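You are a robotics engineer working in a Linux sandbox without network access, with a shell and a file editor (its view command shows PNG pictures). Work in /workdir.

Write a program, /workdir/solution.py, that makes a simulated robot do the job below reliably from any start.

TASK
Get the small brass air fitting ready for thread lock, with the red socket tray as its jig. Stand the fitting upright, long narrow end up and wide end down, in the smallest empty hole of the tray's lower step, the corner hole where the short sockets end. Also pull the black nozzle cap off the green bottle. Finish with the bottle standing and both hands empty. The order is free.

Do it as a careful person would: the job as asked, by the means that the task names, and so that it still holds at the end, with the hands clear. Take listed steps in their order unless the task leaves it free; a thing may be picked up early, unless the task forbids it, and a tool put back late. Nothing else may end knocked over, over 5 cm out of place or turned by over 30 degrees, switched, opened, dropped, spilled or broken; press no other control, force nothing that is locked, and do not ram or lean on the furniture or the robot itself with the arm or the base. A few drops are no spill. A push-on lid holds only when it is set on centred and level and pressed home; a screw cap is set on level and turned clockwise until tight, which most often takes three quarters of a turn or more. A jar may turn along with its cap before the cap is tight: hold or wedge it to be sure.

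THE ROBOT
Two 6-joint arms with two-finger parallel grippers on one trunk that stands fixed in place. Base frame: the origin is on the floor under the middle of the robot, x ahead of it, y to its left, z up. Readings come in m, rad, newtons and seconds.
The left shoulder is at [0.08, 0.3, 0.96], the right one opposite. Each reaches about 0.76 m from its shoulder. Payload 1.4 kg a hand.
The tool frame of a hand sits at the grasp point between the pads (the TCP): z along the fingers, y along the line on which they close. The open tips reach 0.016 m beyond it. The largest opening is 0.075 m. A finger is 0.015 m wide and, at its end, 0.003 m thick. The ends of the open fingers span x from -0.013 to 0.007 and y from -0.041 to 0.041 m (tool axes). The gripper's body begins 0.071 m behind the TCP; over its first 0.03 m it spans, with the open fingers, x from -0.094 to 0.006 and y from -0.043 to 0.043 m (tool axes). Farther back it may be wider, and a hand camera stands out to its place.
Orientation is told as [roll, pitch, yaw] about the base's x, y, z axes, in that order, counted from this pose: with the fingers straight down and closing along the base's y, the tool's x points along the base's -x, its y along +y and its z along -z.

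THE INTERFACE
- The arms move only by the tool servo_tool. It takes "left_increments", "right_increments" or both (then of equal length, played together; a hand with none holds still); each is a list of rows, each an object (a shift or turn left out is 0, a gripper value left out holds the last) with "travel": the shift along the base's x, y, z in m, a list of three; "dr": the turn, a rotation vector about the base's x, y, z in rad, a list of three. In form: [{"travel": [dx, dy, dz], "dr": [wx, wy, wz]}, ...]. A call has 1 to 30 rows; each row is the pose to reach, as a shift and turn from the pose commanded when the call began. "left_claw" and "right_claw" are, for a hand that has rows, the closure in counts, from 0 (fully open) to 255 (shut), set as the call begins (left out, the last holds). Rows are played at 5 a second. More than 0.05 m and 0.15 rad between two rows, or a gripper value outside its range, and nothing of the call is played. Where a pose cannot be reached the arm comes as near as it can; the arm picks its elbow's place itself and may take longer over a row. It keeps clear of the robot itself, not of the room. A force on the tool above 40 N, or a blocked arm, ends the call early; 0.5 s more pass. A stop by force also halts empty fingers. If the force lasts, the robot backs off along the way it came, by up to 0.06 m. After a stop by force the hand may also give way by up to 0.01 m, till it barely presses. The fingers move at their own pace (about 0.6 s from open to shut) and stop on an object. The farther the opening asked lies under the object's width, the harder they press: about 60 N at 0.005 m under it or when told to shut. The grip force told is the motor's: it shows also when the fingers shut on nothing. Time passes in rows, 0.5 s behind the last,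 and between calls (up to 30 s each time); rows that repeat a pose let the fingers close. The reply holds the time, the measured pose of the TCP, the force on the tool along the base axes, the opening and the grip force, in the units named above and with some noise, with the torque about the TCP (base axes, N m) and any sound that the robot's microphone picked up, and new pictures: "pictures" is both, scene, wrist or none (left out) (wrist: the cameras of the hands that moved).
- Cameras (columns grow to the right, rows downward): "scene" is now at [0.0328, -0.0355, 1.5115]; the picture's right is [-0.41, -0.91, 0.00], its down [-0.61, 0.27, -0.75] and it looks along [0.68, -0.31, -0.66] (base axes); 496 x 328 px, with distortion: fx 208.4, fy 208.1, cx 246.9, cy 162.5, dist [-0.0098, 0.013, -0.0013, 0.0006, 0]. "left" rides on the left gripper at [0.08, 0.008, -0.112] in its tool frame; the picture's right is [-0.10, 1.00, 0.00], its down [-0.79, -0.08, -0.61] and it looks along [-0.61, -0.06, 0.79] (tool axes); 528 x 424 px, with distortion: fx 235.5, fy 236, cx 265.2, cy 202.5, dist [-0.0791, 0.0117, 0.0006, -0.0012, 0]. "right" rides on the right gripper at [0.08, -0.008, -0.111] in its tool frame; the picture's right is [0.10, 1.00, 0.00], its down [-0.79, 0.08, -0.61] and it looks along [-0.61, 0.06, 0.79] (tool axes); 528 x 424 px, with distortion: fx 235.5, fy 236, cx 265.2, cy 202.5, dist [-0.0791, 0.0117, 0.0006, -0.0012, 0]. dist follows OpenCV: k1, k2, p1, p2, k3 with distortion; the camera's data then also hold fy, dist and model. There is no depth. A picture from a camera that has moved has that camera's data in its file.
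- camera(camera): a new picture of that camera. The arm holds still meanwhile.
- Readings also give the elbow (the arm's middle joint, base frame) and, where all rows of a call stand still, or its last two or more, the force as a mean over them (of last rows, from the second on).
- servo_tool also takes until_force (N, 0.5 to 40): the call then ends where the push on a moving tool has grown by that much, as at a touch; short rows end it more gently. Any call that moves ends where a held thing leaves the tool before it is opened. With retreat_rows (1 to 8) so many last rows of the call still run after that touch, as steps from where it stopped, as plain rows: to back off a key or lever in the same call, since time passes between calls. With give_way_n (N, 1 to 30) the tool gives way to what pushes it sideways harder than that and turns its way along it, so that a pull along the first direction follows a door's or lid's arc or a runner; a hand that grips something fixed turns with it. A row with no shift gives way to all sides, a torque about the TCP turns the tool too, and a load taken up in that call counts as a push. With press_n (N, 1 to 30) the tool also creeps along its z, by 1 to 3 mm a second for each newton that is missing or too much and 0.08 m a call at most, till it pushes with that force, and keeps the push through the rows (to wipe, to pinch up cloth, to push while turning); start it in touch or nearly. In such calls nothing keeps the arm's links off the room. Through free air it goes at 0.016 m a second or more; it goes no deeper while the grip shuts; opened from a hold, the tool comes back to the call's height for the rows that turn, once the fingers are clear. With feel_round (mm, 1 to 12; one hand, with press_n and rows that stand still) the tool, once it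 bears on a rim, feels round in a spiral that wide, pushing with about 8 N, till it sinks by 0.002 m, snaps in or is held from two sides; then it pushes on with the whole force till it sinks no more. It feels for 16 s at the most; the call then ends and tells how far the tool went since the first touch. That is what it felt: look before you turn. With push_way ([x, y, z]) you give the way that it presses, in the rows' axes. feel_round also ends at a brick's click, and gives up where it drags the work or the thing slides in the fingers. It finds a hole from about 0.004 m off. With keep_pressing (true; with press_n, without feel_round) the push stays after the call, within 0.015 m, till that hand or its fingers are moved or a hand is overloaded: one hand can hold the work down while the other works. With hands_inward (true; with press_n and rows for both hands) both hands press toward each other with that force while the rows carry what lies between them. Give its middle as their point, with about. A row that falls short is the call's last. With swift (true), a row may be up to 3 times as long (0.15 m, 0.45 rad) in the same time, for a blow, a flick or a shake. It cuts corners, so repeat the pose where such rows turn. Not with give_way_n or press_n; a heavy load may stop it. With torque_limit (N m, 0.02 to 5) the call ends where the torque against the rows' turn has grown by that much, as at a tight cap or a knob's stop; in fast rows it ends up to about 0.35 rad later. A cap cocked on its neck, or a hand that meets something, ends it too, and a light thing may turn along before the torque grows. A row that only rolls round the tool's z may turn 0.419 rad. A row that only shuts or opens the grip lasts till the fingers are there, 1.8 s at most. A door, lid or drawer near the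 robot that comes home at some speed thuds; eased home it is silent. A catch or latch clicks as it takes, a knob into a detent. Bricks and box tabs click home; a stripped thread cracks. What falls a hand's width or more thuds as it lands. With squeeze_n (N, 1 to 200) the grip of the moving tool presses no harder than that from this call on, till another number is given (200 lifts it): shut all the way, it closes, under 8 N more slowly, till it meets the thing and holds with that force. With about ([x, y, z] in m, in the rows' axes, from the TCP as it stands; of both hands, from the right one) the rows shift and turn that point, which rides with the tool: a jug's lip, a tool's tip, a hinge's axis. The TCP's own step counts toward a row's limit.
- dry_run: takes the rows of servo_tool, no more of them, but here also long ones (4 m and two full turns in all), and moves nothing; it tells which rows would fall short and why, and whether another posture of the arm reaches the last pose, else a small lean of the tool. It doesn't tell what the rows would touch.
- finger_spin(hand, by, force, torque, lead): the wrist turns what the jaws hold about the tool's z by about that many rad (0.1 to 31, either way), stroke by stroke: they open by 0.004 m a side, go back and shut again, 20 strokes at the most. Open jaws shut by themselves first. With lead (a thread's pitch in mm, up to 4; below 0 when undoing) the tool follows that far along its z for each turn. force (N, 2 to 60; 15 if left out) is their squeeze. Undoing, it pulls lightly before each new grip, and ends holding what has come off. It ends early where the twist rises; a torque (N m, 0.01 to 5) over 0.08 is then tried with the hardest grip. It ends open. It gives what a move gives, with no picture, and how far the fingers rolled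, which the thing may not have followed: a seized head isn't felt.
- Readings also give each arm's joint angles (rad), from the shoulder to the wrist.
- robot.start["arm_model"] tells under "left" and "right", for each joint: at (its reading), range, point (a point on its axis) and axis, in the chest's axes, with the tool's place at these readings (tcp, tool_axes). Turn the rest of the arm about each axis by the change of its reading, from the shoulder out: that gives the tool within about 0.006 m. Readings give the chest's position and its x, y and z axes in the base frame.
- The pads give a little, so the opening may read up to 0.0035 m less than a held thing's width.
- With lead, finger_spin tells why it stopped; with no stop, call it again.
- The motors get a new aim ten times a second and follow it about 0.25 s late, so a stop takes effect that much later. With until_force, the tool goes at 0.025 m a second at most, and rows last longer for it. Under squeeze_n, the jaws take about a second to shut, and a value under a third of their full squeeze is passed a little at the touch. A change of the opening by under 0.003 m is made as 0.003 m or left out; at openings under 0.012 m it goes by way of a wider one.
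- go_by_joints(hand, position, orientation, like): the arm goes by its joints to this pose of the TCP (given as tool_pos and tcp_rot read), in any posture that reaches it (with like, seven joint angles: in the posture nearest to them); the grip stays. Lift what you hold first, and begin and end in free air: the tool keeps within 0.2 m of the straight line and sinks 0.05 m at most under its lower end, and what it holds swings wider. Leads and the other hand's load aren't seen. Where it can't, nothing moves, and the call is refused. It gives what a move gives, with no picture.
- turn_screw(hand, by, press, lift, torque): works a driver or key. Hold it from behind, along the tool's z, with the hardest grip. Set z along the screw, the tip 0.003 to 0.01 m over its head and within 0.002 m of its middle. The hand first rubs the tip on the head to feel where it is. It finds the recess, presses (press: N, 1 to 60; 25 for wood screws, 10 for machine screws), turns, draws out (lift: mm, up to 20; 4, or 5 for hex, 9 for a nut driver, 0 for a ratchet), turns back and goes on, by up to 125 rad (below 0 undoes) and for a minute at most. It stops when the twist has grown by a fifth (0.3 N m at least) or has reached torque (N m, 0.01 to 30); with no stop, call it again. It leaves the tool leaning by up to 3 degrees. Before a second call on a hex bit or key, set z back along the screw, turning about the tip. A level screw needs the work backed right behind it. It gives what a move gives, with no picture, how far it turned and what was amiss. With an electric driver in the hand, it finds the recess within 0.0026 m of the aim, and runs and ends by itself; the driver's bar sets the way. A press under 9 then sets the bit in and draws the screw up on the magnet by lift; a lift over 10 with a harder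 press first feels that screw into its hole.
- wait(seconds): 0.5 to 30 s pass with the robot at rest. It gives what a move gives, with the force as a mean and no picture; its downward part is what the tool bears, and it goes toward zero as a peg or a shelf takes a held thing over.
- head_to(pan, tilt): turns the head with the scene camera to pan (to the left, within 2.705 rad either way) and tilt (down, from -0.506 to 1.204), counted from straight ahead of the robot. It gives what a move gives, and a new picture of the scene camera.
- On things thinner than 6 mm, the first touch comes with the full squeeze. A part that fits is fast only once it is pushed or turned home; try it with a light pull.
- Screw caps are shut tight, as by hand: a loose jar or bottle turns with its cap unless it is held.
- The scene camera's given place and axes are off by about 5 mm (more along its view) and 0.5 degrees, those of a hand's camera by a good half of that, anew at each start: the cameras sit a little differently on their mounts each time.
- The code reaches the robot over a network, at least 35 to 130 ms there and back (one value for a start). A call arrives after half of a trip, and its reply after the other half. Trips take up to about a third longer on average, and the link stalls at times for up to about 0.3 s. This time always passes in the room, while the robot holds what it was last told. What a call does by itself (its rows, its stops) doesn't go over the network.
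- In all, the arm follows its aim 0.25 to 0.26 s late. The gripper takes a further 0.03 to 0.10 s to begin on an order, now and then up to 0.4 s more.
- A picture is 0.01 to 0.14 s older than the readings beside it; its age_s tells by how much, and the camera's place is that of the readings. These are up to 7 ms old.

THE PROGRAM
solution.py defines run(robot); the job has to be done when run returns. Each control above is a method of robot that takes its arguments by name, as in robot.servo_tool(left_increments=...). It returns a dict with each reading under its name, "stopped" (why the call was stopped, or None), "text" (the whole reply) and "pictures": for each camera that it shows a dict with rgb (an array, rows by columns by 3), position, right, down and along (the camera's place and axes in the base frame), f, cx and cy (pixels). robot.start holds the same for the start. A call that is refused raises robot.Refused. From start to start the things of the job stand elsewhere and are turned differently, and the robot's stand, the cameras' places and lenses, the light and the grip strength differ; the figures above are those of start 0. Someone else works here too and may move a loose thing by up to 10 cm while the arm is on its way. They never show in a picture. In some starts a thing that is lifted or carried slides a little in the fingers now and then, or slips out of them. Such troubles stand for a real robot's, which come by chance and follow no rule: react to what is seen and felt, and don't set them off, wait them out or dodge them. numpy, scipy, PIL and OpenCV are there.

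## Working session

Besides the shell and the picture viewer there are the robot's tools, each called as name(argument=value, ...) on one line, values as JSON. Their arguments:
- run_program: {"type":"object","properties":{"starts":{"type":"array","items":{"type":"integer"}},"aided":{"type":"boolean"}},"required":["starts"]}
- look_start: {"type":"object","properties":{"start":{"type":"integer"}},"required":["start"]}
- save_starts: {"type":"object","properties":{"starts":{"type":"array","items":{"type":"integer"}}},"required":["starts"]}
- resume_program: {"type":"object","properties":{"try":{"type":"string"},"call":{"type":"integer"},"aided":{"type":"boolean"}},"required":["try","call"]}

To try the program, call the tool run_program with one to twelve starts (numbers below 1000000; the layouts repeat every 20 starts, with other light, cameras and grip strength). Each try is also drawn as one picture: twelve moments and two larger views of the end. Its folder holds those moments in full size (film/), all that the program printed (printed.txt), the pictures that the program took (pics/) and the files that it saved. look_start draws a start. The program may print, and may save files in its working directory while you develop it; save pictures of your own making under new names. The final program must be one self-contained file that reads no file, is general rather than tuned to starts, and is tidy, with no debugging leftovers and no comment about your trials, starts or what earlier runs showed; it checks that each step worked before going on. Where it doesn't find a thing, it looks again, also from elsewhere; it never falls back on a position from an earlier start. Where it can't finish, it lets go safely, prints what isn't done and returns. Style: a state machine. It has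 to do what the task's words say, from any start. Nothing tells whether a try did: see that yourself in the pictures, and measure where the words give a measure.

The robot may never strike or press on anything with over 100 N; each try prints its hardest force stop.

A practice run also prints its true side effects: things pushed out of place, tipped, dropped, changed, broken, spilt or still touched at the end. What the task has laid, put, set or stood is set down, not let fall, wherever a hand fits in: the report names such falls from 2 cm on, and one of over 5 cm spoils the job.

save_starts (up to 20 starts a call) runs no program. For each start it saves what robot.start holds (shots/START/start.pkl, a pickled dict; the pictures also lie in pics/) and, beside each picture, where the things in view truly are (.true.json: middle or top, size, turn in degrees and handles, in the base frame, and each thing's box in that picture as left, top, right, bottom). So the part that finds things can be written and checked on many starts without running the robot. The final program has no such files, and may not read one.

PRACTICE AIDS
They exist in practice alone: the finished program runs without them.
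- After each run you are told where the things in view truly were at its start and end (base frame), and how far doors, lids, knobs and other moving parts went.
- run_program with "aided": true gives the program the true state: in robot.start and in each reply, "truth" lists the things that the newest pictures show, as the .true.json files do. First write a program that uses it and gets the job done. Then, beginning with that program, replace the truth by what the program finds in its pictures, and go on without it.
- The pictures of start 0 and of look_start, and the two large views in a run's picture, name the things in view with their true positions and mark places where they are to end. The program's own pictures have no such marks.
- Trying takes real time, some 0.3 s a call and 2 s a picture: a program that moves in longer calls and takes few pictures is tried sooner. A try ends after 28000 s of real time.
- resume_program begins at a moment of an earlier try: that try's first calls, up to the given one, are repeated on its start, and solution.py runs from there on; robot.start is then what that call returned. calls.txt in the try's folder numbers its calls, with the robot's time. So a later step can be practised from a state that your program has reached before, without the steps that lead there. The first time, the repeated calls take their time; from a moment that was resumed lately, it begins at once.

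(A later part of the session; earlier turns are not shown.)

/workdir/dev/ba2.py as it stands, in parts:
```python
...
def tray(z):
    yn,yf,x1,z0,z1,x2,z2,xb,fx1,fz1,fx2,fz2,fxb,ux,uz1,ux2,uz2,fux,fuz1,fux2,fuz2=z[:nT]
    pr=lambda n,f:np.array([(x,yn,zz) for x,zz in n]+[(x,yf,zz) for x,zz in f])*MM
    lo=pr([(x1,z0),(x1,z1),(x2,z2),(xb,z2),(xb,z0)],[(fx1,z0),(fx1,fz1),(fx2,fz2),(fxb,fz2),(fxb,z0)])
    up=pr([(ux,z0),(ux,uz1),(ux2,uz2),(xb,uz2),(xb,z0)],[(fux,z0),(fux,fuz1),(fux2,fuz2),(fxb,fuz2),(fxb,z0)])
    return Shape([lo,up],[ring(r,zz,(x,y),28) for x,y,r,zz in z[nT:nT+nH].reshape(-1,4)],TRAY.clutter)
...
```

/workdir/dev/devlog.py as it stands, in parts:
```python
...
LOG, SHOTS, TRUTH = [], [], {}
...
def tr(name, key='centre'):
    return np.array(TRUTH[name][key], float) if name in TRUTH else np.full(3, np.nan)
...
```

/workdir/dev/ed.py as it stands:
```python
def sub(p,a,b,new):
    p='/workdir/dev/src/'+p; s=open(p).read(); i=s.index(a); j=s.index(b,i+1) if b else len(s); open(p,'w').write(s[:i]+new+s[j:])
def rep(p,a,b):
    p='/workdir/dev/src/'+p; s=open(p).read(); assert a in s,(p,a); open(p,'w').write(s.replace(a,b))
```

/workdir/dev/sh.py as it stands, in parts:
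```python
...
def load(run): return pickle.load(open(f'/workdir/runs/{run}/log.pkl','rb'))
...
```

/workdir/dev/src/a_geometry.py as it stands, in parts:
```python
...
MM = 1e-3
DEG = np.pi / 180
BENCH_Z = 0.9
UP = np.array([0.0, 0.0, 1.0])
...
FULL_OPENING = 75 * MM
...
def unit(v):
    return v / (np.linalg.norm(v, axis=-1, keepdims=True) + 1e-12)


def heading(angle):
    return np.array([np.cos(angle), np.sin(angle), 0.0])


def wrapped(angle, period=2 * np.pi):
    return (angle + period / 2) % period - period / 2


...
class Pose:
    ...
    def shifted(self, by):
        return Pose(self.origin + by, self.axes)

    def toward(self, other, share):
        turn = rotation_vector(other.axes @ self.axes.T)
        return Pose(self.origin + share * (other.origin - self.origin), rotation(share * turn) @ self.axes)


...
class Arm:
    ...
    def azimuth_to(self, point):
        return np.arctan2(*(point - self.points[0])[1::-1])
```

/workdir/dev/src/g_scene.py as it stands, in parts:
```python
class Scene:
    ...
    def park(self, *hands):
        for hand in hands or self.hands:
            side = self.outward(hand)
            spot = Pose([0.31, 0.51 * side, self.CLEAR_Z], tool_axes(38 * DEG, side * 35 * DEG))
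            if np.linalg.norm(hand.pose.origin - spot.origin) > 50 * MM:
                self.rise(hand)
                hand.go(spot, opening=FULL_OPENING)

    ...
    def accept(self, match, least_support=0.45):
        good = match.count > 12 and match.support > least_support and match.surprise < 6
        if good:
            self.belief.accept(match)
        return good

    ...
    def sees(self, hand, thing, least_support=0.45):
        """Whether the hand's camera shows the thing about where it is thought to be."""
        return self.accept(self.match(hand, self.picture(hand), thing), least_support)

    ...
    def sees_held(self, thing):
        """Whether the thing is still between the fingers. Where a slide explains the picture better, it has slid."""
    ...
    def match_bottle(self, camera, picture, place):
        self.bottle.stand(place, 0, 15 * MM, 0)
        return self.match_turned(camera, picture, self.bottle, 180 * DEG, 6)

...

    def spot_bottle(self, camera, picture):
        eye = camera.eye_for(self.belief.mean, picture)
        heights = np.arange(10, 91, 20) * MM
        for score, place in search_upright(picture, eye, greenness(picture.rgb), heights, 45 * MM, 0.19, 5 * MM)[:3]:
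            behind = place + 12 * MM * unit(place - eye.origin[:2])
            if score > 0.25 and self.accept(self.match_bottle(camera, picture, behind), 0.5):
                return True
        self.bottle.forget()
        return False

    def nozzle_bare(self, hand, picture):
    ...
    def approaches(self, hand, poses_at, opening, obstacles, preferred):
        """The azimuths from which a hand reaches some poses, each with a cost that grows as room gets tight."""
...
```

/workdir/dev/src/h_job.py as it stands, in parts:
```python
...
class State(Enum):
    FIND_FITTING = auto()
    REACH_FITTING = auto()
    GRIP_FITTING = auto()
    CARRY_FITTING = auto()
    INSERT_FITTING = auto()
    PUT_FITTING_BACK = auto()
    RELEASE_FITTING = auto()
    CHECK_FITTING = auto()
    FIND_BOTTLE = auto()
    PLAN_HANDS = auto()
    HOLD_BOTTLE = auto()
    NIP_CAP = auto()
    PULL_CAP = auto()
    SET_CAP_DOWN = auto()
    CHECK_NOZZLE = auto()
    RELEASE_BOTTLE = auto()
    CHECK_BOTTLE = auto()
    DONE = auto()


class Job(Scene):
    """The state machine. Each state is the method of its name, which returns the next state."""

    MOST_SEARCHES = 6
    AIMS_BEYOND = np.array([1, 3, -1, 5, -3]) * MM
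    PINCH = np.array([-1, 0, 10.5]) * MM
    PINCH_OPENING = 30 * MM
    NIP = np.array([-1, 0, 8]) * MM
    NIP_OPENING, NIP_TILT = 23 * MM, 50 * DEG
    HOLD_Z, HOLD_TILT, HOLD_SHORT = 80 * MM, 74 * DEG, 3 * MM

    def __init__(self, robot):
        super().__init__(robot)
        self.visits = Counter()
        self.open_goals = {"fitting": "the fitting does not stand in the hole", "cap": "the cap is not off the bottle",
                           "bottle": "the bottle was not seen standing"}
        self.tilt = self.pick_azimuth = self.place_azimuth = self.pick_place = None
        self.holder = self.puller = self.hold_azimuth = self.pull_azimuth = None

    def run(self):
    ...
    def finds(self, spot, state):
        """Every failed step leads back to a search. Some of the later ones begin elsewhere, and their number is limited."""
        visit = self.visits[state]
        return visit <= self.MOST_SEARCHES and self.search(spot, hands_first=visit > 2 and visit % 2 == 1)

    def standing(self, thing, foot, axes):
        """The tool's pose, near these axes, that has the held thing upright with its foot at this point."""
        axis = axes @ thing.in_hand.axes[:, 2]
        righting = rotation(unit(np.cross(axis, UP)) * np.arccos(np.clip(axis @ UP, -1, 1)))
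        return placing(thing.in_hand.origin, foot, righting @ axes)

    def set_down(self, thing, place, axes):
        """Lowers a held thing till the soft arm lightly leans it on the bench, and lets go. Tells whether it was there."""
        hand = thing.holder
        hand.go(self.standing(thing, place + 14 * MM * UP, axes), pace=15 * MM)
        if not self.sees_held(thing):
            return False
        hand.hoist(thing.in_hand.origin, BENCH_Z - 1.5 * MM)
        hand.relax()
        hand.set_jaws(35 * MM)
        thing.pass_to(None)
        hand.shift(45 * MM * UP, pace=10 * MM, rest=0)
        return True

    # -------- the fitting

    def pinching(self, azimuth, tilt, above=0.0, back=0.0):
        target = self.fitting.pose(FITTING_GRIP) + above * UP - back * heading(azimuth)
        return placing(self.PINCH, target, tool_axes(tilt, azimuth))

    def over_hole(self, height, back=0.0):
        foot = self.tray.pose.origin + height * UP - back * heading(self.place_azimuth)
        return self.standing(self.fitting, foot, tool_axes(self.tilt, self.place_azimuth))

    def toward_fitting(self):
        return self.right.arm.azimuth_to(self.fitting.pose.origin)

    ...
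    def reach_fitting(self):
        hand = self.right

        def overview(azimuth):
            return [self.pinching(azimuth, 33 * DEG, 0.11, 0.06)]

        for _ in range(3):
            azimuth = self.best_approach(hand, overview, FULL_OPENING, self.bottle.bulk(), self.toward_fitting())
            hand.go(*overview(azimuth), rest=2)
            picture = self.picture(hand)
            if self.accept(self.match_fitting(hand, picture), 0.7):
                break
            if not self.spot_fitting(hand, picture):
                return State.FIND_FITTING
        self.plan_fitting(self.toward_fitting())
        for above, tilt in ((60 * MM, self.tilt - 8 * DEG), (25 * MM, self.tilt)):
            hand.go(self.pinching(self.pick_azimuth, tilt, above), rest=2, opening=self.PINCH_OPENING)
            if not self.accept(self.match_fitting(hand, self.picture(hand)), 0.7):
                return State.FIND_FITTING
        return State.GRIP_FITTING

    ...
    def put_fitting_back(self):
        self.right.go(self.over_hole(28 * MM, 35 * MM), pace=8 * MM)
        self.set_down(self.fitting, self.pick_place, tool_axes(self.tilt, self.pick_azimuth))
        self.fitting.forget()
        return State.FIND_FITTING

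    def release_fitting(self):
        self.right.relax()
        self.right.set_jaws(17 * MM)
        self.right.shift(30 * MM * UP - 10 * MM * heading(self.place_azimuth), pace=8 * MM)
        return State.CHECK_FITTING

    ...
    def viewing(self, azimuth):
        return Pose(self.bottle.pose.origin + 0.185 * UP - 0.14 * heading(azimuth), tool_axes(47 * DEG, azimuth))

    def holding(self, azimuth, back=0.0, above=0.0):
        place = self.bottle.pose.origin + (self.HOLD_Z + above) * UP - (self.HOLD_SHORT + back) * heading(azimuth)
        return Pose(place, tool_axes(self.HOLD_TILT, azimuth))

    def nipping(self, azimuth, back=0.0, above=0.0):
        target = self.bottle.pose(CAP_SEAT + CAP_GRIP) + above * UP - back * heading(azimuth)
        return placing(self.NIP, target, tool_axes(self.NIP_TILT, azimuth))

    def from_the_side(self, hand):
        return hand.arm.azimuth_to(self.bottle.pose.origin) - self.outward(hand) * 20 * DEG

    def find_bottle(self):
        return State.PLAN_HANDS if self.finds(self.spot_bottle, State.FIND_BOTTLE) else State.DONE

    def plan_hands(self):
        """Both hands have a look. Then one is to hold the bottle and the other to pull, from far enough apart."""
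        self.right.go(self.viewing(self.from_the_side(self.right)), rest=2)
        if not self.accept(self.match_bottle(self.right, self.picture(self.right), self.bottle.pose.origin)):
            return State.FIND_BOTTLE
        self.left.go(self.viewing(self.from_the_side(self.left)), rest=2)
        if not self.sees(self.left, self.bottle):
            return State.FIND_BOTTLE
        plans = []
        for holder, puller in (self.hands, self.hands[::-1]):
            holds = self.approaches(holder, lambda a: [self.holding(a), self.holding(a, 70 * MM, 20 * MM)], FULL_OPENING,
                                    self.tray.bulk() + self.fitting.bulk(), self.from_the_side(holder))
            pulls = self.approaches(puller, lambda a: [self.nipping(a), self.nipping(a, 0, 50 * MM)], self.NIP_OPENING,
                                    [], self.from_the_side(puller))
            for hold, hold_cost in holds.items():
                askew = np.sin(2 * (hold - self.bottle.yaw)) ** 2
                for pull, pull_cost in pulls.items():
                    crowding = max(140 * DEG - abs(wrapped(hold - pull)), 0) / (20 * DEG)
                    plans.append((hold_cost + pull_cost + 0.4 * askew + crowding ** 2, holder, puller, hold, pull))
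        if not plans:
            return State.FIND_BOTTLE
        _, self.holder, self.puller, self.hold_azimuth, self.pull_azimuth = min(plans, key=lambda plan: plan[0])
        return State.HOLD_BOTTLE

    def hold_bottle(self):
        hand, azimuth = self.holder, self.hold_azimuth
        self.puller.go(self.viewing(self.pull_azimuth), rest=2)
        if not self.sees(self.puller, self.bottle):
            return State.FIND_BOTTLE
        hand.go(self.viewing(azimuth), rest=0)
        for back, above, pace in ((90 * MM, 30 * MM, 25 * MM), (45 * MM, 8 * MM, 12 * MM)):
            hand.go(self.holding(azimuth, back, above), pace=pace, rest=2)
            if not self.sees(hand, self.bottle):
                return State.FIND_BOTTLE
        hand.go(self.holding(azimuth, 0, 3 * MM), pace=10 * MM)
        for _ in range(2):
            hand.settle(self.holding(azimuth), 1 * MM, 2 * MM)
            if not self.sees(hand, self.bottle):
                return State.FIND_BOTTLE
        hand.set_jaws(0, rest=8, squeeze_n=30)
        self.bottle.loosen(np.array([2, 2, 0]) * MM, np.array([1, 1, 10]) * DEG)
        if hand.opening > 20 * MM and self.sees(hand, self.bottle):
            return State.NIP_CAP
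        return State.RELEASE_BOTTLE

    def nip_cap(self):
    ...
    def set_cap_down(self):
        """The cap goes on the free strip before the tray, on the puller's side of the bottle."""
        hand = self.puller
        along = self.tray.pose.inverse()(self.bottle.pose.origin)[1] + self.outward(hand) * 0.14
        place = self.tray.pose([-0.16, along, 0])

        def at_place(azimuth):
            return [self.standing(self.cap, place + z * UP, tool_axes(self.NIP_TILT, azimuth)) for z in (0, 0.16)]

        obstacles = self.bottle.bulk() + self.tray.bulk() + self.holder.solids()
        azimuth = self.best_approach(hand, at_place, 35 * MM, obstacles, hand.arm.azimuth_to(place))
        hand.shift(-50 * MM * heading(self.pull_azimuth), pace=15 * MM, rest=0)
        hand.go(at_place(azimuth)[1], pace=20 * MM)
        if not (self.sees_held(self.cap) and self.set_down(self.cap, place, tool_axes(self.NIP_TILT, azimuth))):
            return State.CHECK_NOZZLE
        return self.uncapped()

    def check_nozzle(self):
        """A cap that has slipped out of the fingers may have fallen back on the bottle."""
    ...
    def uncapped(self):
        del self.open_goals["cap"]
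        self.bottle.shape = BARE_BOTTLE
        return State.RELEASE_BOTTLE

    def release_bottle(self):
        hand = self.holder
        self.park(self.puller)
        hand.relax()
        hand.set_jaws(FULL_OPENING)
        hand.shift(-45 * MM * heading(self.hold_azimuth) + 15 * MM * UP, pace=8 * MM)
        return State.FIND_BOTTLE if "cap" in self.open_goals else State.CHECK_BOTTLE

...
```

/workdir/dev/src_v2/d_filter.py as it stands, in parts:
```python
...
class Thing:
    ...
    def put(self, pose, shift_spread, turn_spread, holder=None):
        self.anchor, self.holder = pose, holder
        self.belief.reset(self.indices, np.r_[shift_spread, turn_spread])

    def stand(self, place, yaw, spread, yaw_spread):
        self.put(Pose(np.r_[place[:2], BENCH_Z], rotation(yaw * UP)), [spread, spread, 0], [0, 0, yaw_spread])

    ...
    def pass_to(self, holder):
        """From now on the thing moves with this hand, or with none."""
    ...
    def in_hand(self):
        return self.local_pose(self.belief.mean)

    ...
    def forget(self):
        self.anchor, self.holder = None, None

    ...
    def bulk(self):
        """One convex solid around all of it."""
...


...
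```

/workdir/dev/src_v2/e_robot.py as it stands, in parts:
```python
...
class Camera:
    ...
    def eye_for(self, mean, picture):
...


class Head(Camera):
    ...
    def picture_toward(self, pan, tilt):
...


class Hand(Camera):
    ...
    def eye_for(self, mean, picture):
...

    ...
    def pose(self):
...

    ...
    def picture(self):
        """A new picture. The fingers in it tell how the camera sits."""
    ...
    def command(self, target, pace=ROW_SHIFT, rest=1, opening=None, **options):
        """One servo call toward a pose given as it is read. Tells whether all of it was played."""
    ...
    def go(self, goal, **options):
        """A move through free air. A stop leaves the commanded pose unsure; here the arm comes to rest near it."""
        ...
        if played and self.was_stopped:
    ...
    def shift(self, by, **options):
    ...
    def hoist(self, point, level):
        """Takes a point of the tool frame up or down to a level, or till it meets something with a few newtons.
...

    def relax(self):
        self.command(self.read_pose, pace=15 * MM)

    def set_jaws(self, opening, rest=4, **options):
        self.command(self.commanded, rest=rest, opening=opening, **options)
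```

```bash
cd /workdir/dev; cat > /tmp/e4.py <<'EOF'
import sys; sys.path.insert(0,'/workdir/dev')
from ed import *
sub('h_job.py','    def set_down(','    # -------- the fitting','''    def set_down(self, thing, place, axes):
        """Lowers a held thing till the soft arm lightly leans it on the bench. Tells whether it was still held."""
        hand = thing.holder
        hand.go(self.standing(thing, place + 14 * MM * UP, axes), pace=15 * MM)
        held = self.sees_held(thing)
        if held:
            hand.hoist(thing.in_hand.origin, BENCH_Z - 1.5 * MM)
        thing.pass_to(None)
        return held

''')
rep('e_robot.py','''    def relax(self):
        self.command(self.read_pose, pace=15 * MM)

''','')
rep('e_robot.py','''        self.command(self.commanded, rest=rest, opening=opening, **options)
''','''        self.command(self.commanded, rest=rest, opening=opening, **options)

    def let_go(self, opening, retreat):
        """Takes the strain out of the arm, so that it stays still as the jaws open, and draws the hand away."""
        self.command(self.read_pose, pace=15 * MM)
        self.set_jaws(opening)
        self.shift(retreat, pace=8 * MM)
''')
rep('h_job.py','''        self.fitting.forget()
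        return State.FIND_FITTING

    def release_fitting(self):
        self.right.relax()
        self.right.set_jaws(17 * MM)
        self.right.shift(30 * MM * UP - 10 * MM * heading(self.place_azimuth), pace=8 * MM)
''','''        self.right.let_go(self.PINCH_OPENING, 35 * MM * UP)
        return State.FIND_FITTING

    def release_fitting(self):
        self.right.let_go(17 * MM, 30 * MM * UP - 10 * MM * heading(self.place_azimuth))
''')
rep('h_job.py','''            return State.CHECK_NOZZLE
        return self.uncapped()
''','''            return State.CHECK_NOZZLE
        hand.let_go(35 * MM, 45 * MM * UP)
        return self.uncapped()
''')
rep('h_job.py','''        hand = self.holder
        self.park(self.puller)
        hand.relax()
        hand.set_jaws(FULL_OPENING)
        hand.shift(-45 * MM * heading(self.hold_azimuth) + 15 * MM * UP, pace=8 * MM)
''','''        self.park(self.puller)
        self.holder.let_go(FULL_OPENING, 15 * MM * UP - 45 * MM * heading(self.hold_azimuth))
''')
rep('h_job.py','''    NIP_CAP = auto()
''','''    FETCH_BOTTLE = auto()
    NIP_CAP = auto()
''')
sub('h_job.py','    def plan_hands(','        for back, above, pace in','''    def look_at_bottle(self):
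        self.right.go(self.viewing(self.from_the_side(self.right)), rest=2)
        if not self.accept(self.match_bottle(self.right, self.picture(self.right), self.bottle.pose.origin)):
            return State.FIND_BOTTLE
        self.left.go(self.viewing(self.from_the_side(self.left)), rest=2)
        return State.PLAN_HANDS if self.sees(self.left, self.bottle) else State.FIND_BOTTLE

    def plan_hands(self):
        """One hand is to hold the bottle and the other to pull, from far enough apart. Else one fetches it nearer."""
        plans = []
        for holder, puller in (self.hands, self.hands[::-1]):
            holds = self.approaches(holder, lambda a: [self.holding(a), self.holding(a, 70 * MM, 20 * MM)], FULL_OPENING,
                                    self.tray.bulk() + self.fitting.bulk(), self.from_the_side(holder))
            pulls = self.approaches(puller, lambda a: [self.nipping(a), self.nipping(a, 0, 50 * MM)], self.NIP_OPENING,
                                    [], self.from_the_side(puller))
            for hold, hold_cost in holds.items():
                hold_cost += 0.4 * np.sin(2 * (hold - self.bottle.yaw)) ** 2
                plans.append((hold_cost + self.FETCHING_COST, holder, puller, hold, None))
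                for pull, pull_cost in pulls.items():
                    crowding = max(140 * DEG - abs(wrapped(hold - pull)), 0) / (20 * DEG)
                    plans.append((hold_cost + pull_cost + crowding ** 2, holder, puller, hold, pull))
        if not plans:
            return State.FIND_BOTTLE
        _, self.holder, self.puller, self.hold_azimuth, self.pull_azimuth = min(plans, key=lambda plan: plan[0])
        if self.pull_azimuth is None:
            self.park(self.puller)
            return State.HOLD_BOTTLE
        self.puller.go(self.viewing(self.pull_azimuth), rest=2)
        return State.HOLD_BOTTLE if self.sees(self.puller, self.bottle) else State.FIND_BOTTLE

    def hold_bottle(self):
        hand, azimuth = self.holder, self.hold_azimuth
        hand.go(self.viewing(azimuth), rest=0)
''')
rep('h_job.py','''        if hand.opening > 20 * MM and self.sees(hand, self.bottle):
            return State.NIP_CAP
        return State.RELEASE_BOTTLE
''','''        if hand.opening < 20 * MM or not self.sees(hand, self.bottle):
            return State.RELEASE_BOTTLE
        return State.FETCH_BOTTLE if self.pull_azimuth is None else State.NIP_CAP

    def fetch_bottle(self):
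        hand, bottle = self.holder, self.bottle
        place = bottle.pose.origin + 45 * MM * unit(self.WITHIN_REACH - bottle.pose.origin)
        bottle.pass_to(hand)
        hand.hoist(bottle.in_hand.origin, BENCH_Z + 10 * MM)
        self.set_down(bottle, place, hand.pose.axes)
        return State.RELEASE_BOTTLE
''')
rep('h_job.py','''    PLAN_HANDS = auto()
''','''    LOOK_AT_BOTTLE = auto()
    PLAN_HANDS = auto()
''')
rep('h_job.py','return State.PLAN_HANDS if self.finds(','return State.LOOK_AT_BOTTLE if self.finds(')
rep('h_job.py','''    HOLD_Z, HOLD_TILT, HOLD_SHORT = 80 * MM, 74 * DEG, 3 * MM
''','''    HOLD_Z, HOLD_TILT, HOLD_SHORT = 80 * MM, 74 * DEG, 3 * MM
    WITHIN_REACH, FETCHING_COST = np.array([0.4, 0, BENCH_Z]), 4
''')
EOF
python3 /tmp/e4.py; cat > plans2.py <<'EOF'
from core import *
import json
st=pickle.load(open('../shots/0/start.pkl','rb'))
class R: start=st; Refused=Exception
import builtins
J=Job(R())
J.park=lambda *a:None; J.sees=lambda *a:True
for h in J.hands: h.go=lambda *a,**k:True
def spy(plans,key=None,**k):
    if key and isinstance(plans,list) and plans and isinstance(plans[0],tuple) and len(plans[0])==5:
        J.best=builtins.min(plans,key=key); P=[p for p in plans if p[4] is not None]; J.bestpull=builtins.min(P,key=key) if P else None
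    return builtins.min(plans,key=key,**k) if key else builtins.min(plans,**k)
_min=min
def min(*a,**k): return spy(a[0],**k) if len(a)==1 else _min(*a,**k)
import core; core.min=min
for s in range(20):
    T={}
    for f in glob.glob(f'../shots/{s}/pics/*.true.json'):
        for t in json.load(open(f))['things']: T[t['name']]=t
    b=np.array(T['thread lock bottle']['centre']); h=np.array(T['red tray front row 1/4 hole']['top'])
    J.tray.stand(h,-15*DEG,1e-3,1e-3); J.bottle.stand(b,T['thread lock bottle']['yaw']*DEG,1e-3,1e-3)
    J.plan_hands(); c,ho,pu,a,p=J.bestpull
    print(s,'hole',h[:2],'bottle',b[:2],f'cost {c:.2f} {ho.name} hold {a/DEG:.0f} pull {p/DEG:.0f} sep {abs(wrapped(a-p))/DEG:.0f}', 'FETCH' if J.pull_azimuth is None else '')
EOF
python3 plans2.py
```

```text
0 hole [ 0.637 -0.176] bottle [0.52  0.086] cost 0.19 right hold 81 pull -59 sep 140 
1 hole [ 0.637 -0.076] bottle [0.446 0.231] cost 0.20 right hold 88 pull -51 sep 139 
2 hole [ 0.637 -0.176] bottle [0.516 0.02 ] cost 0.28 right hold 83 pull -59 sep 142 
3 hole [ 0.587 -0.126] bottle [0.452 0.001] cost 0.18 right hold 79 pull -64 sep 143 
4 hole [0.587 0.024] bottle [0.37  0.197] cost 0.11 right hold 92 pull -45 sep 137 
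5 hole [ 0.637 -0.176] bottle [0.46  0.087] cost 0.14 right hold 78 pull -62 sep 140 
6 hole [ 0.637 -0.176] bottle [ 0.569 -0.071] cost 0.82 left hold -91 pull 37 sep 128 
7 hole [0.587 0.024] bottle [0.524 0.161] cost 0.24 right hold 86 pull -51 sep 136 
8 hole [ 0.637 -0.126] bottle [0.498 0.179] cost 0.20 right hold 89 pull -49 sep 138 
9 hole [ 0.587 -0.176] bottle [0.491 0.02 ] cost 0.18 left hold -74 pull 64 sep 138 
10 hole [ 0.587 -0.176] bottle [0.519 0.108] cost 0.31 right hold 90 pull -50 sep 139 
11 hole [ 0.637 -0.076] bottle [0.497 0.274] cost 1.22 right hold 66 pull -58 sep 124 
12 hole [ 0.687 -0.126] bottle [0.514 0.14 ] cost 0.28 right hold 92 pull -46 sep 139 
13 hole [ 0.687 -0.176] bottle [0.547 0.112] cost 0.28 right hold 81 pull -55 sep 136 
14 hole [ 0.637 -0.176] bottle [0.539 0.058] cost 0.28 right hold 85 pull -54 sep 139 
15 hole [ 0.587 -0.176] bottle [ 0.43  -0.038] cost 0.08 left hold -76 pull 62 sep 139 
16 hole [ 0.637 -0.126] bottle [0.423 0.143] cost 0.36 right hold 99 pull -43 sep 142 
17 hole [ 0.637 -0.226] bottle [0.481 0.048] cost 0.20 left hold -72 pull 67 sep 138 
18 hole [ 0.587 -0.076] bottle [0.51  0.229] cost 0.30 right hold 84 pull -50 sep 134 
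19 hole [ 0.637 -0.126] bottle [0.553 0.221] cost 1.58 right hold 67 pull -50 sep 117 
```

```bash
cd /workdir/dev; cat > /tmp/e5.py <<'EOF'
import sys; sys.path.insert(0,'/workdir/dev')
from ed import *
rep('h_job.py','np.array([0.4, 0, BENCH_Z]), 4','np.array([0.4, 0, BENCH_Z]), 2.5')
rep('g_scene.py','''    def spot_bottle(self, camera, picture):
        eye = camera.eye_for(self.belief.mean, picture)
''','''    def spot_bottle(self, camera, picture):
        """Where the bottle is not seen, the place where it last stood remains one to keep clear of."""
        eye, last_seen = camera.eye_for(self.belief.mean, picture), self.bottle.anchor and self.bottle.pose
''')
rep('g_scene.py','''        self.bottle.forget()
        return False
''','''        self.bottle.put(last_seen, np.full(3, 15 * MM), np.zeros(3))
        return False
''')
rep('h_job.py','''        self.plan_fitting(self.toward_fitting())
''','''        self.spot_bottle(self.head, self.head.picture_toward(*self.HEAD_VIEWS[0]))
        self.plan_fitting(self.toward_fitting())
''')
EOF
python3 /tmp/e5.py; python3 - <<'EOF'
import pickle,glob,json,numpy as np
st=pickle.load(open('/workdir/shots/0/start.pkl','rb')); print(list(st))
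L={}
for s in range(20):
    T={}
    for f in glob.glob(f'/workdir/shots/{s}/pics/*.true.json'):
        for t in json.load(open(f))['things']: T[t['name']]=t
    L[s]=[round(v,3) for v in T['thread lock bottle']['centre'][:2]]
open('/workdir/dev/devlayouts.py','w').write('\nLAYOUTS = '+repr(L)+'\n')
EOF
cat > devtest.py <<'EOF'

def layout():
    b = tr('thread lock bottle')[:2]
    return min(LAYOUTS, key=lambda k: np.linalg.norm(b - LAYOUTS[k]))
class TestJob(DevJob):
    def __init__(s, robot):
        super().__init__(robot); s.case = CASES.get(layout()); s.fired = 0; print('CASE', layout(), s.case)
    def fire(s, name):
        if s.case and s.case[0] == name and not s.fired: s.fired = 1; print('   ** fire', s.case, len(LOG)); return True
    def drop(s, hand):
        hand.set_jaws(hand.opening + 5 * MM, rest=1); hand.set_jaws(0, rest=3)
    def fake(s, thing, d):
        thing.anchor = thing.anchor.shifted(np.r_[d, 0] * MM)
    def carry_fitting(s):
        if s.fire('fit_slip'):
            h = s.right; goal = s.over_hole(28 * MM, 35 * MM if s.case[1] < 1 else 0)
            h.go(h.pose.toward(goal, min(s.case[1], 1) * 0.8), pace=15 * MM, rest=0)
            h.go(h.pose.toward(goal, 0.2 if s.case[1] < 1 else 0.9), pace=15 * MM, rest=0, opening=h.opening + 5 * MM); h.set_jaws(0)
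        return super().carry_fitting()
    def reach_fitting(s):
        if s.fire('fit_moved_far'): s.fake(s.fitting, s.case[1])
        return super().reach_fitting()
    def plan_fitting(s, radial):
        if s.fire('fit_moved_mid'): s.fake(s.fitting, s.case[1])
        return super().plan_fitting(radial)
    def grip_fitting(s):
        if s.fire('fit_moved_near'): s.fake(s.fitting, s.case[1])
        return super().grip_fitting()
    def insert_fitting(s):
        if s.fire('fit_elsewhere'):
            s.pick_place = s.tray.pose(np.r_[s.case[1], 0] * MM); s.pick_azimuth = s.right.arm.azimuth_to(s.pick_place); return State.PUT_FITTING_BACK
        return super().insert_fitting()
    def look_at_bottle(s):
        if s.fire('bot_moved_far'): s.fake(s.bottle, s.case[1])
        return super().look_at_bottle()
    def hold_bottle(s):
        if s.fire('bot_moved_mid'): s.fake(s.bottle, s.case[1])
        return super().hold_bottle()
    def plan_hands(s):
        if s.case and s.case[0] == 'bot_out':
            if s.fired < s.case[1]:
                s.fired += 1; s.FETCHING_COST = -10; s.WITHIN_REACH = s.bottle.pose.origin + np.r_[s.case[2], 0]; s.visits[State.FIND_BOTTLE] = 0
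            else: s.FETCHING_COST, s.WITHIN_REACH = Job.FETCHING_COST, Job.WITHIN_REACH
        return super().plan_hands()
    def nozzle_bare(s, hand, picture):
        if s.fire('cap_slip_pull'): s.drop(hand); picture = s.picture(hand)
        return super().nozzle_bare(hand, picture)
    def set_cap_down(s):
        if s.fire('cap_slip'):
            s.puller.shift(-s.case[1] * MM * heading(s.pull_azimuth)); s.drop(s.puller)
        return super().set_cap_down()
DevJob = TestJob
EOF
cat > cases.py <<'EOF'

CASES = {0: ('fit_slip', 0.1), 1: ('fit_slip', 0.6), 2: ('fit_slip', 1), 3: ('fit_moved_far', (60, 70)), 4: ('fit_moved_mid', (-30, -80)),
         5: ('fit_elsewhere', (40, -35)), 7: ('bot_moved_far', (-50, 80)), 8: ('bot_moved_mid', (30, 40)), 11: ('bot_out', 2, (0.5, 0.5)),
         14: ('bot_out', 1, (1, -0.5)), 9: ('cap_slip_pull',), 10: ('cap_slip', 0)}
EOF
sed -i 's/f.  plan holder {s.holder.name} {s.hold_azimuth\/DEG:.0f} pull {s.pull_azimuth\/DEG:.0f}/f'"'"'  plan holder {s.holder.name} {s.hold_azimuth\/DEG:.0f} pull {(s.pull_azimuth or 0)\/DEG:.0f}/' devjob.py; grep -n "plan holder" devjob.py; ./build.sh devlog.py devjob.py devlayouts.py cases.py devtest.py
```

```text
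['stopped', 'text', 't', 'left_tool_pos', 'left_tcp_rot', 'left_wrist_force', 'left_torque', 'left_opening', 'left_gripper_force', 'left_joint angles', 'left_elbow', 'right_tool_pos', 'right_tcp_rot', 'right_wrist_force', 'right_torque', 'right_opening', 'right_gripper_force', 'right_joint angles', 'right_elbow', 'chest position', 'chest axes', 'head pan, tilt', 'pictures', 'arm_model']
40:        if name == 'plan_hands' and s.holder: print(f'  plan holder {s.holder.name} {s.hold_azimuth/DEG:.0f} pull {(s.pull_azimuth or 0)/DEG:.0f} yaw {s.bottle.yaw/DEG%180:.0f}')
```

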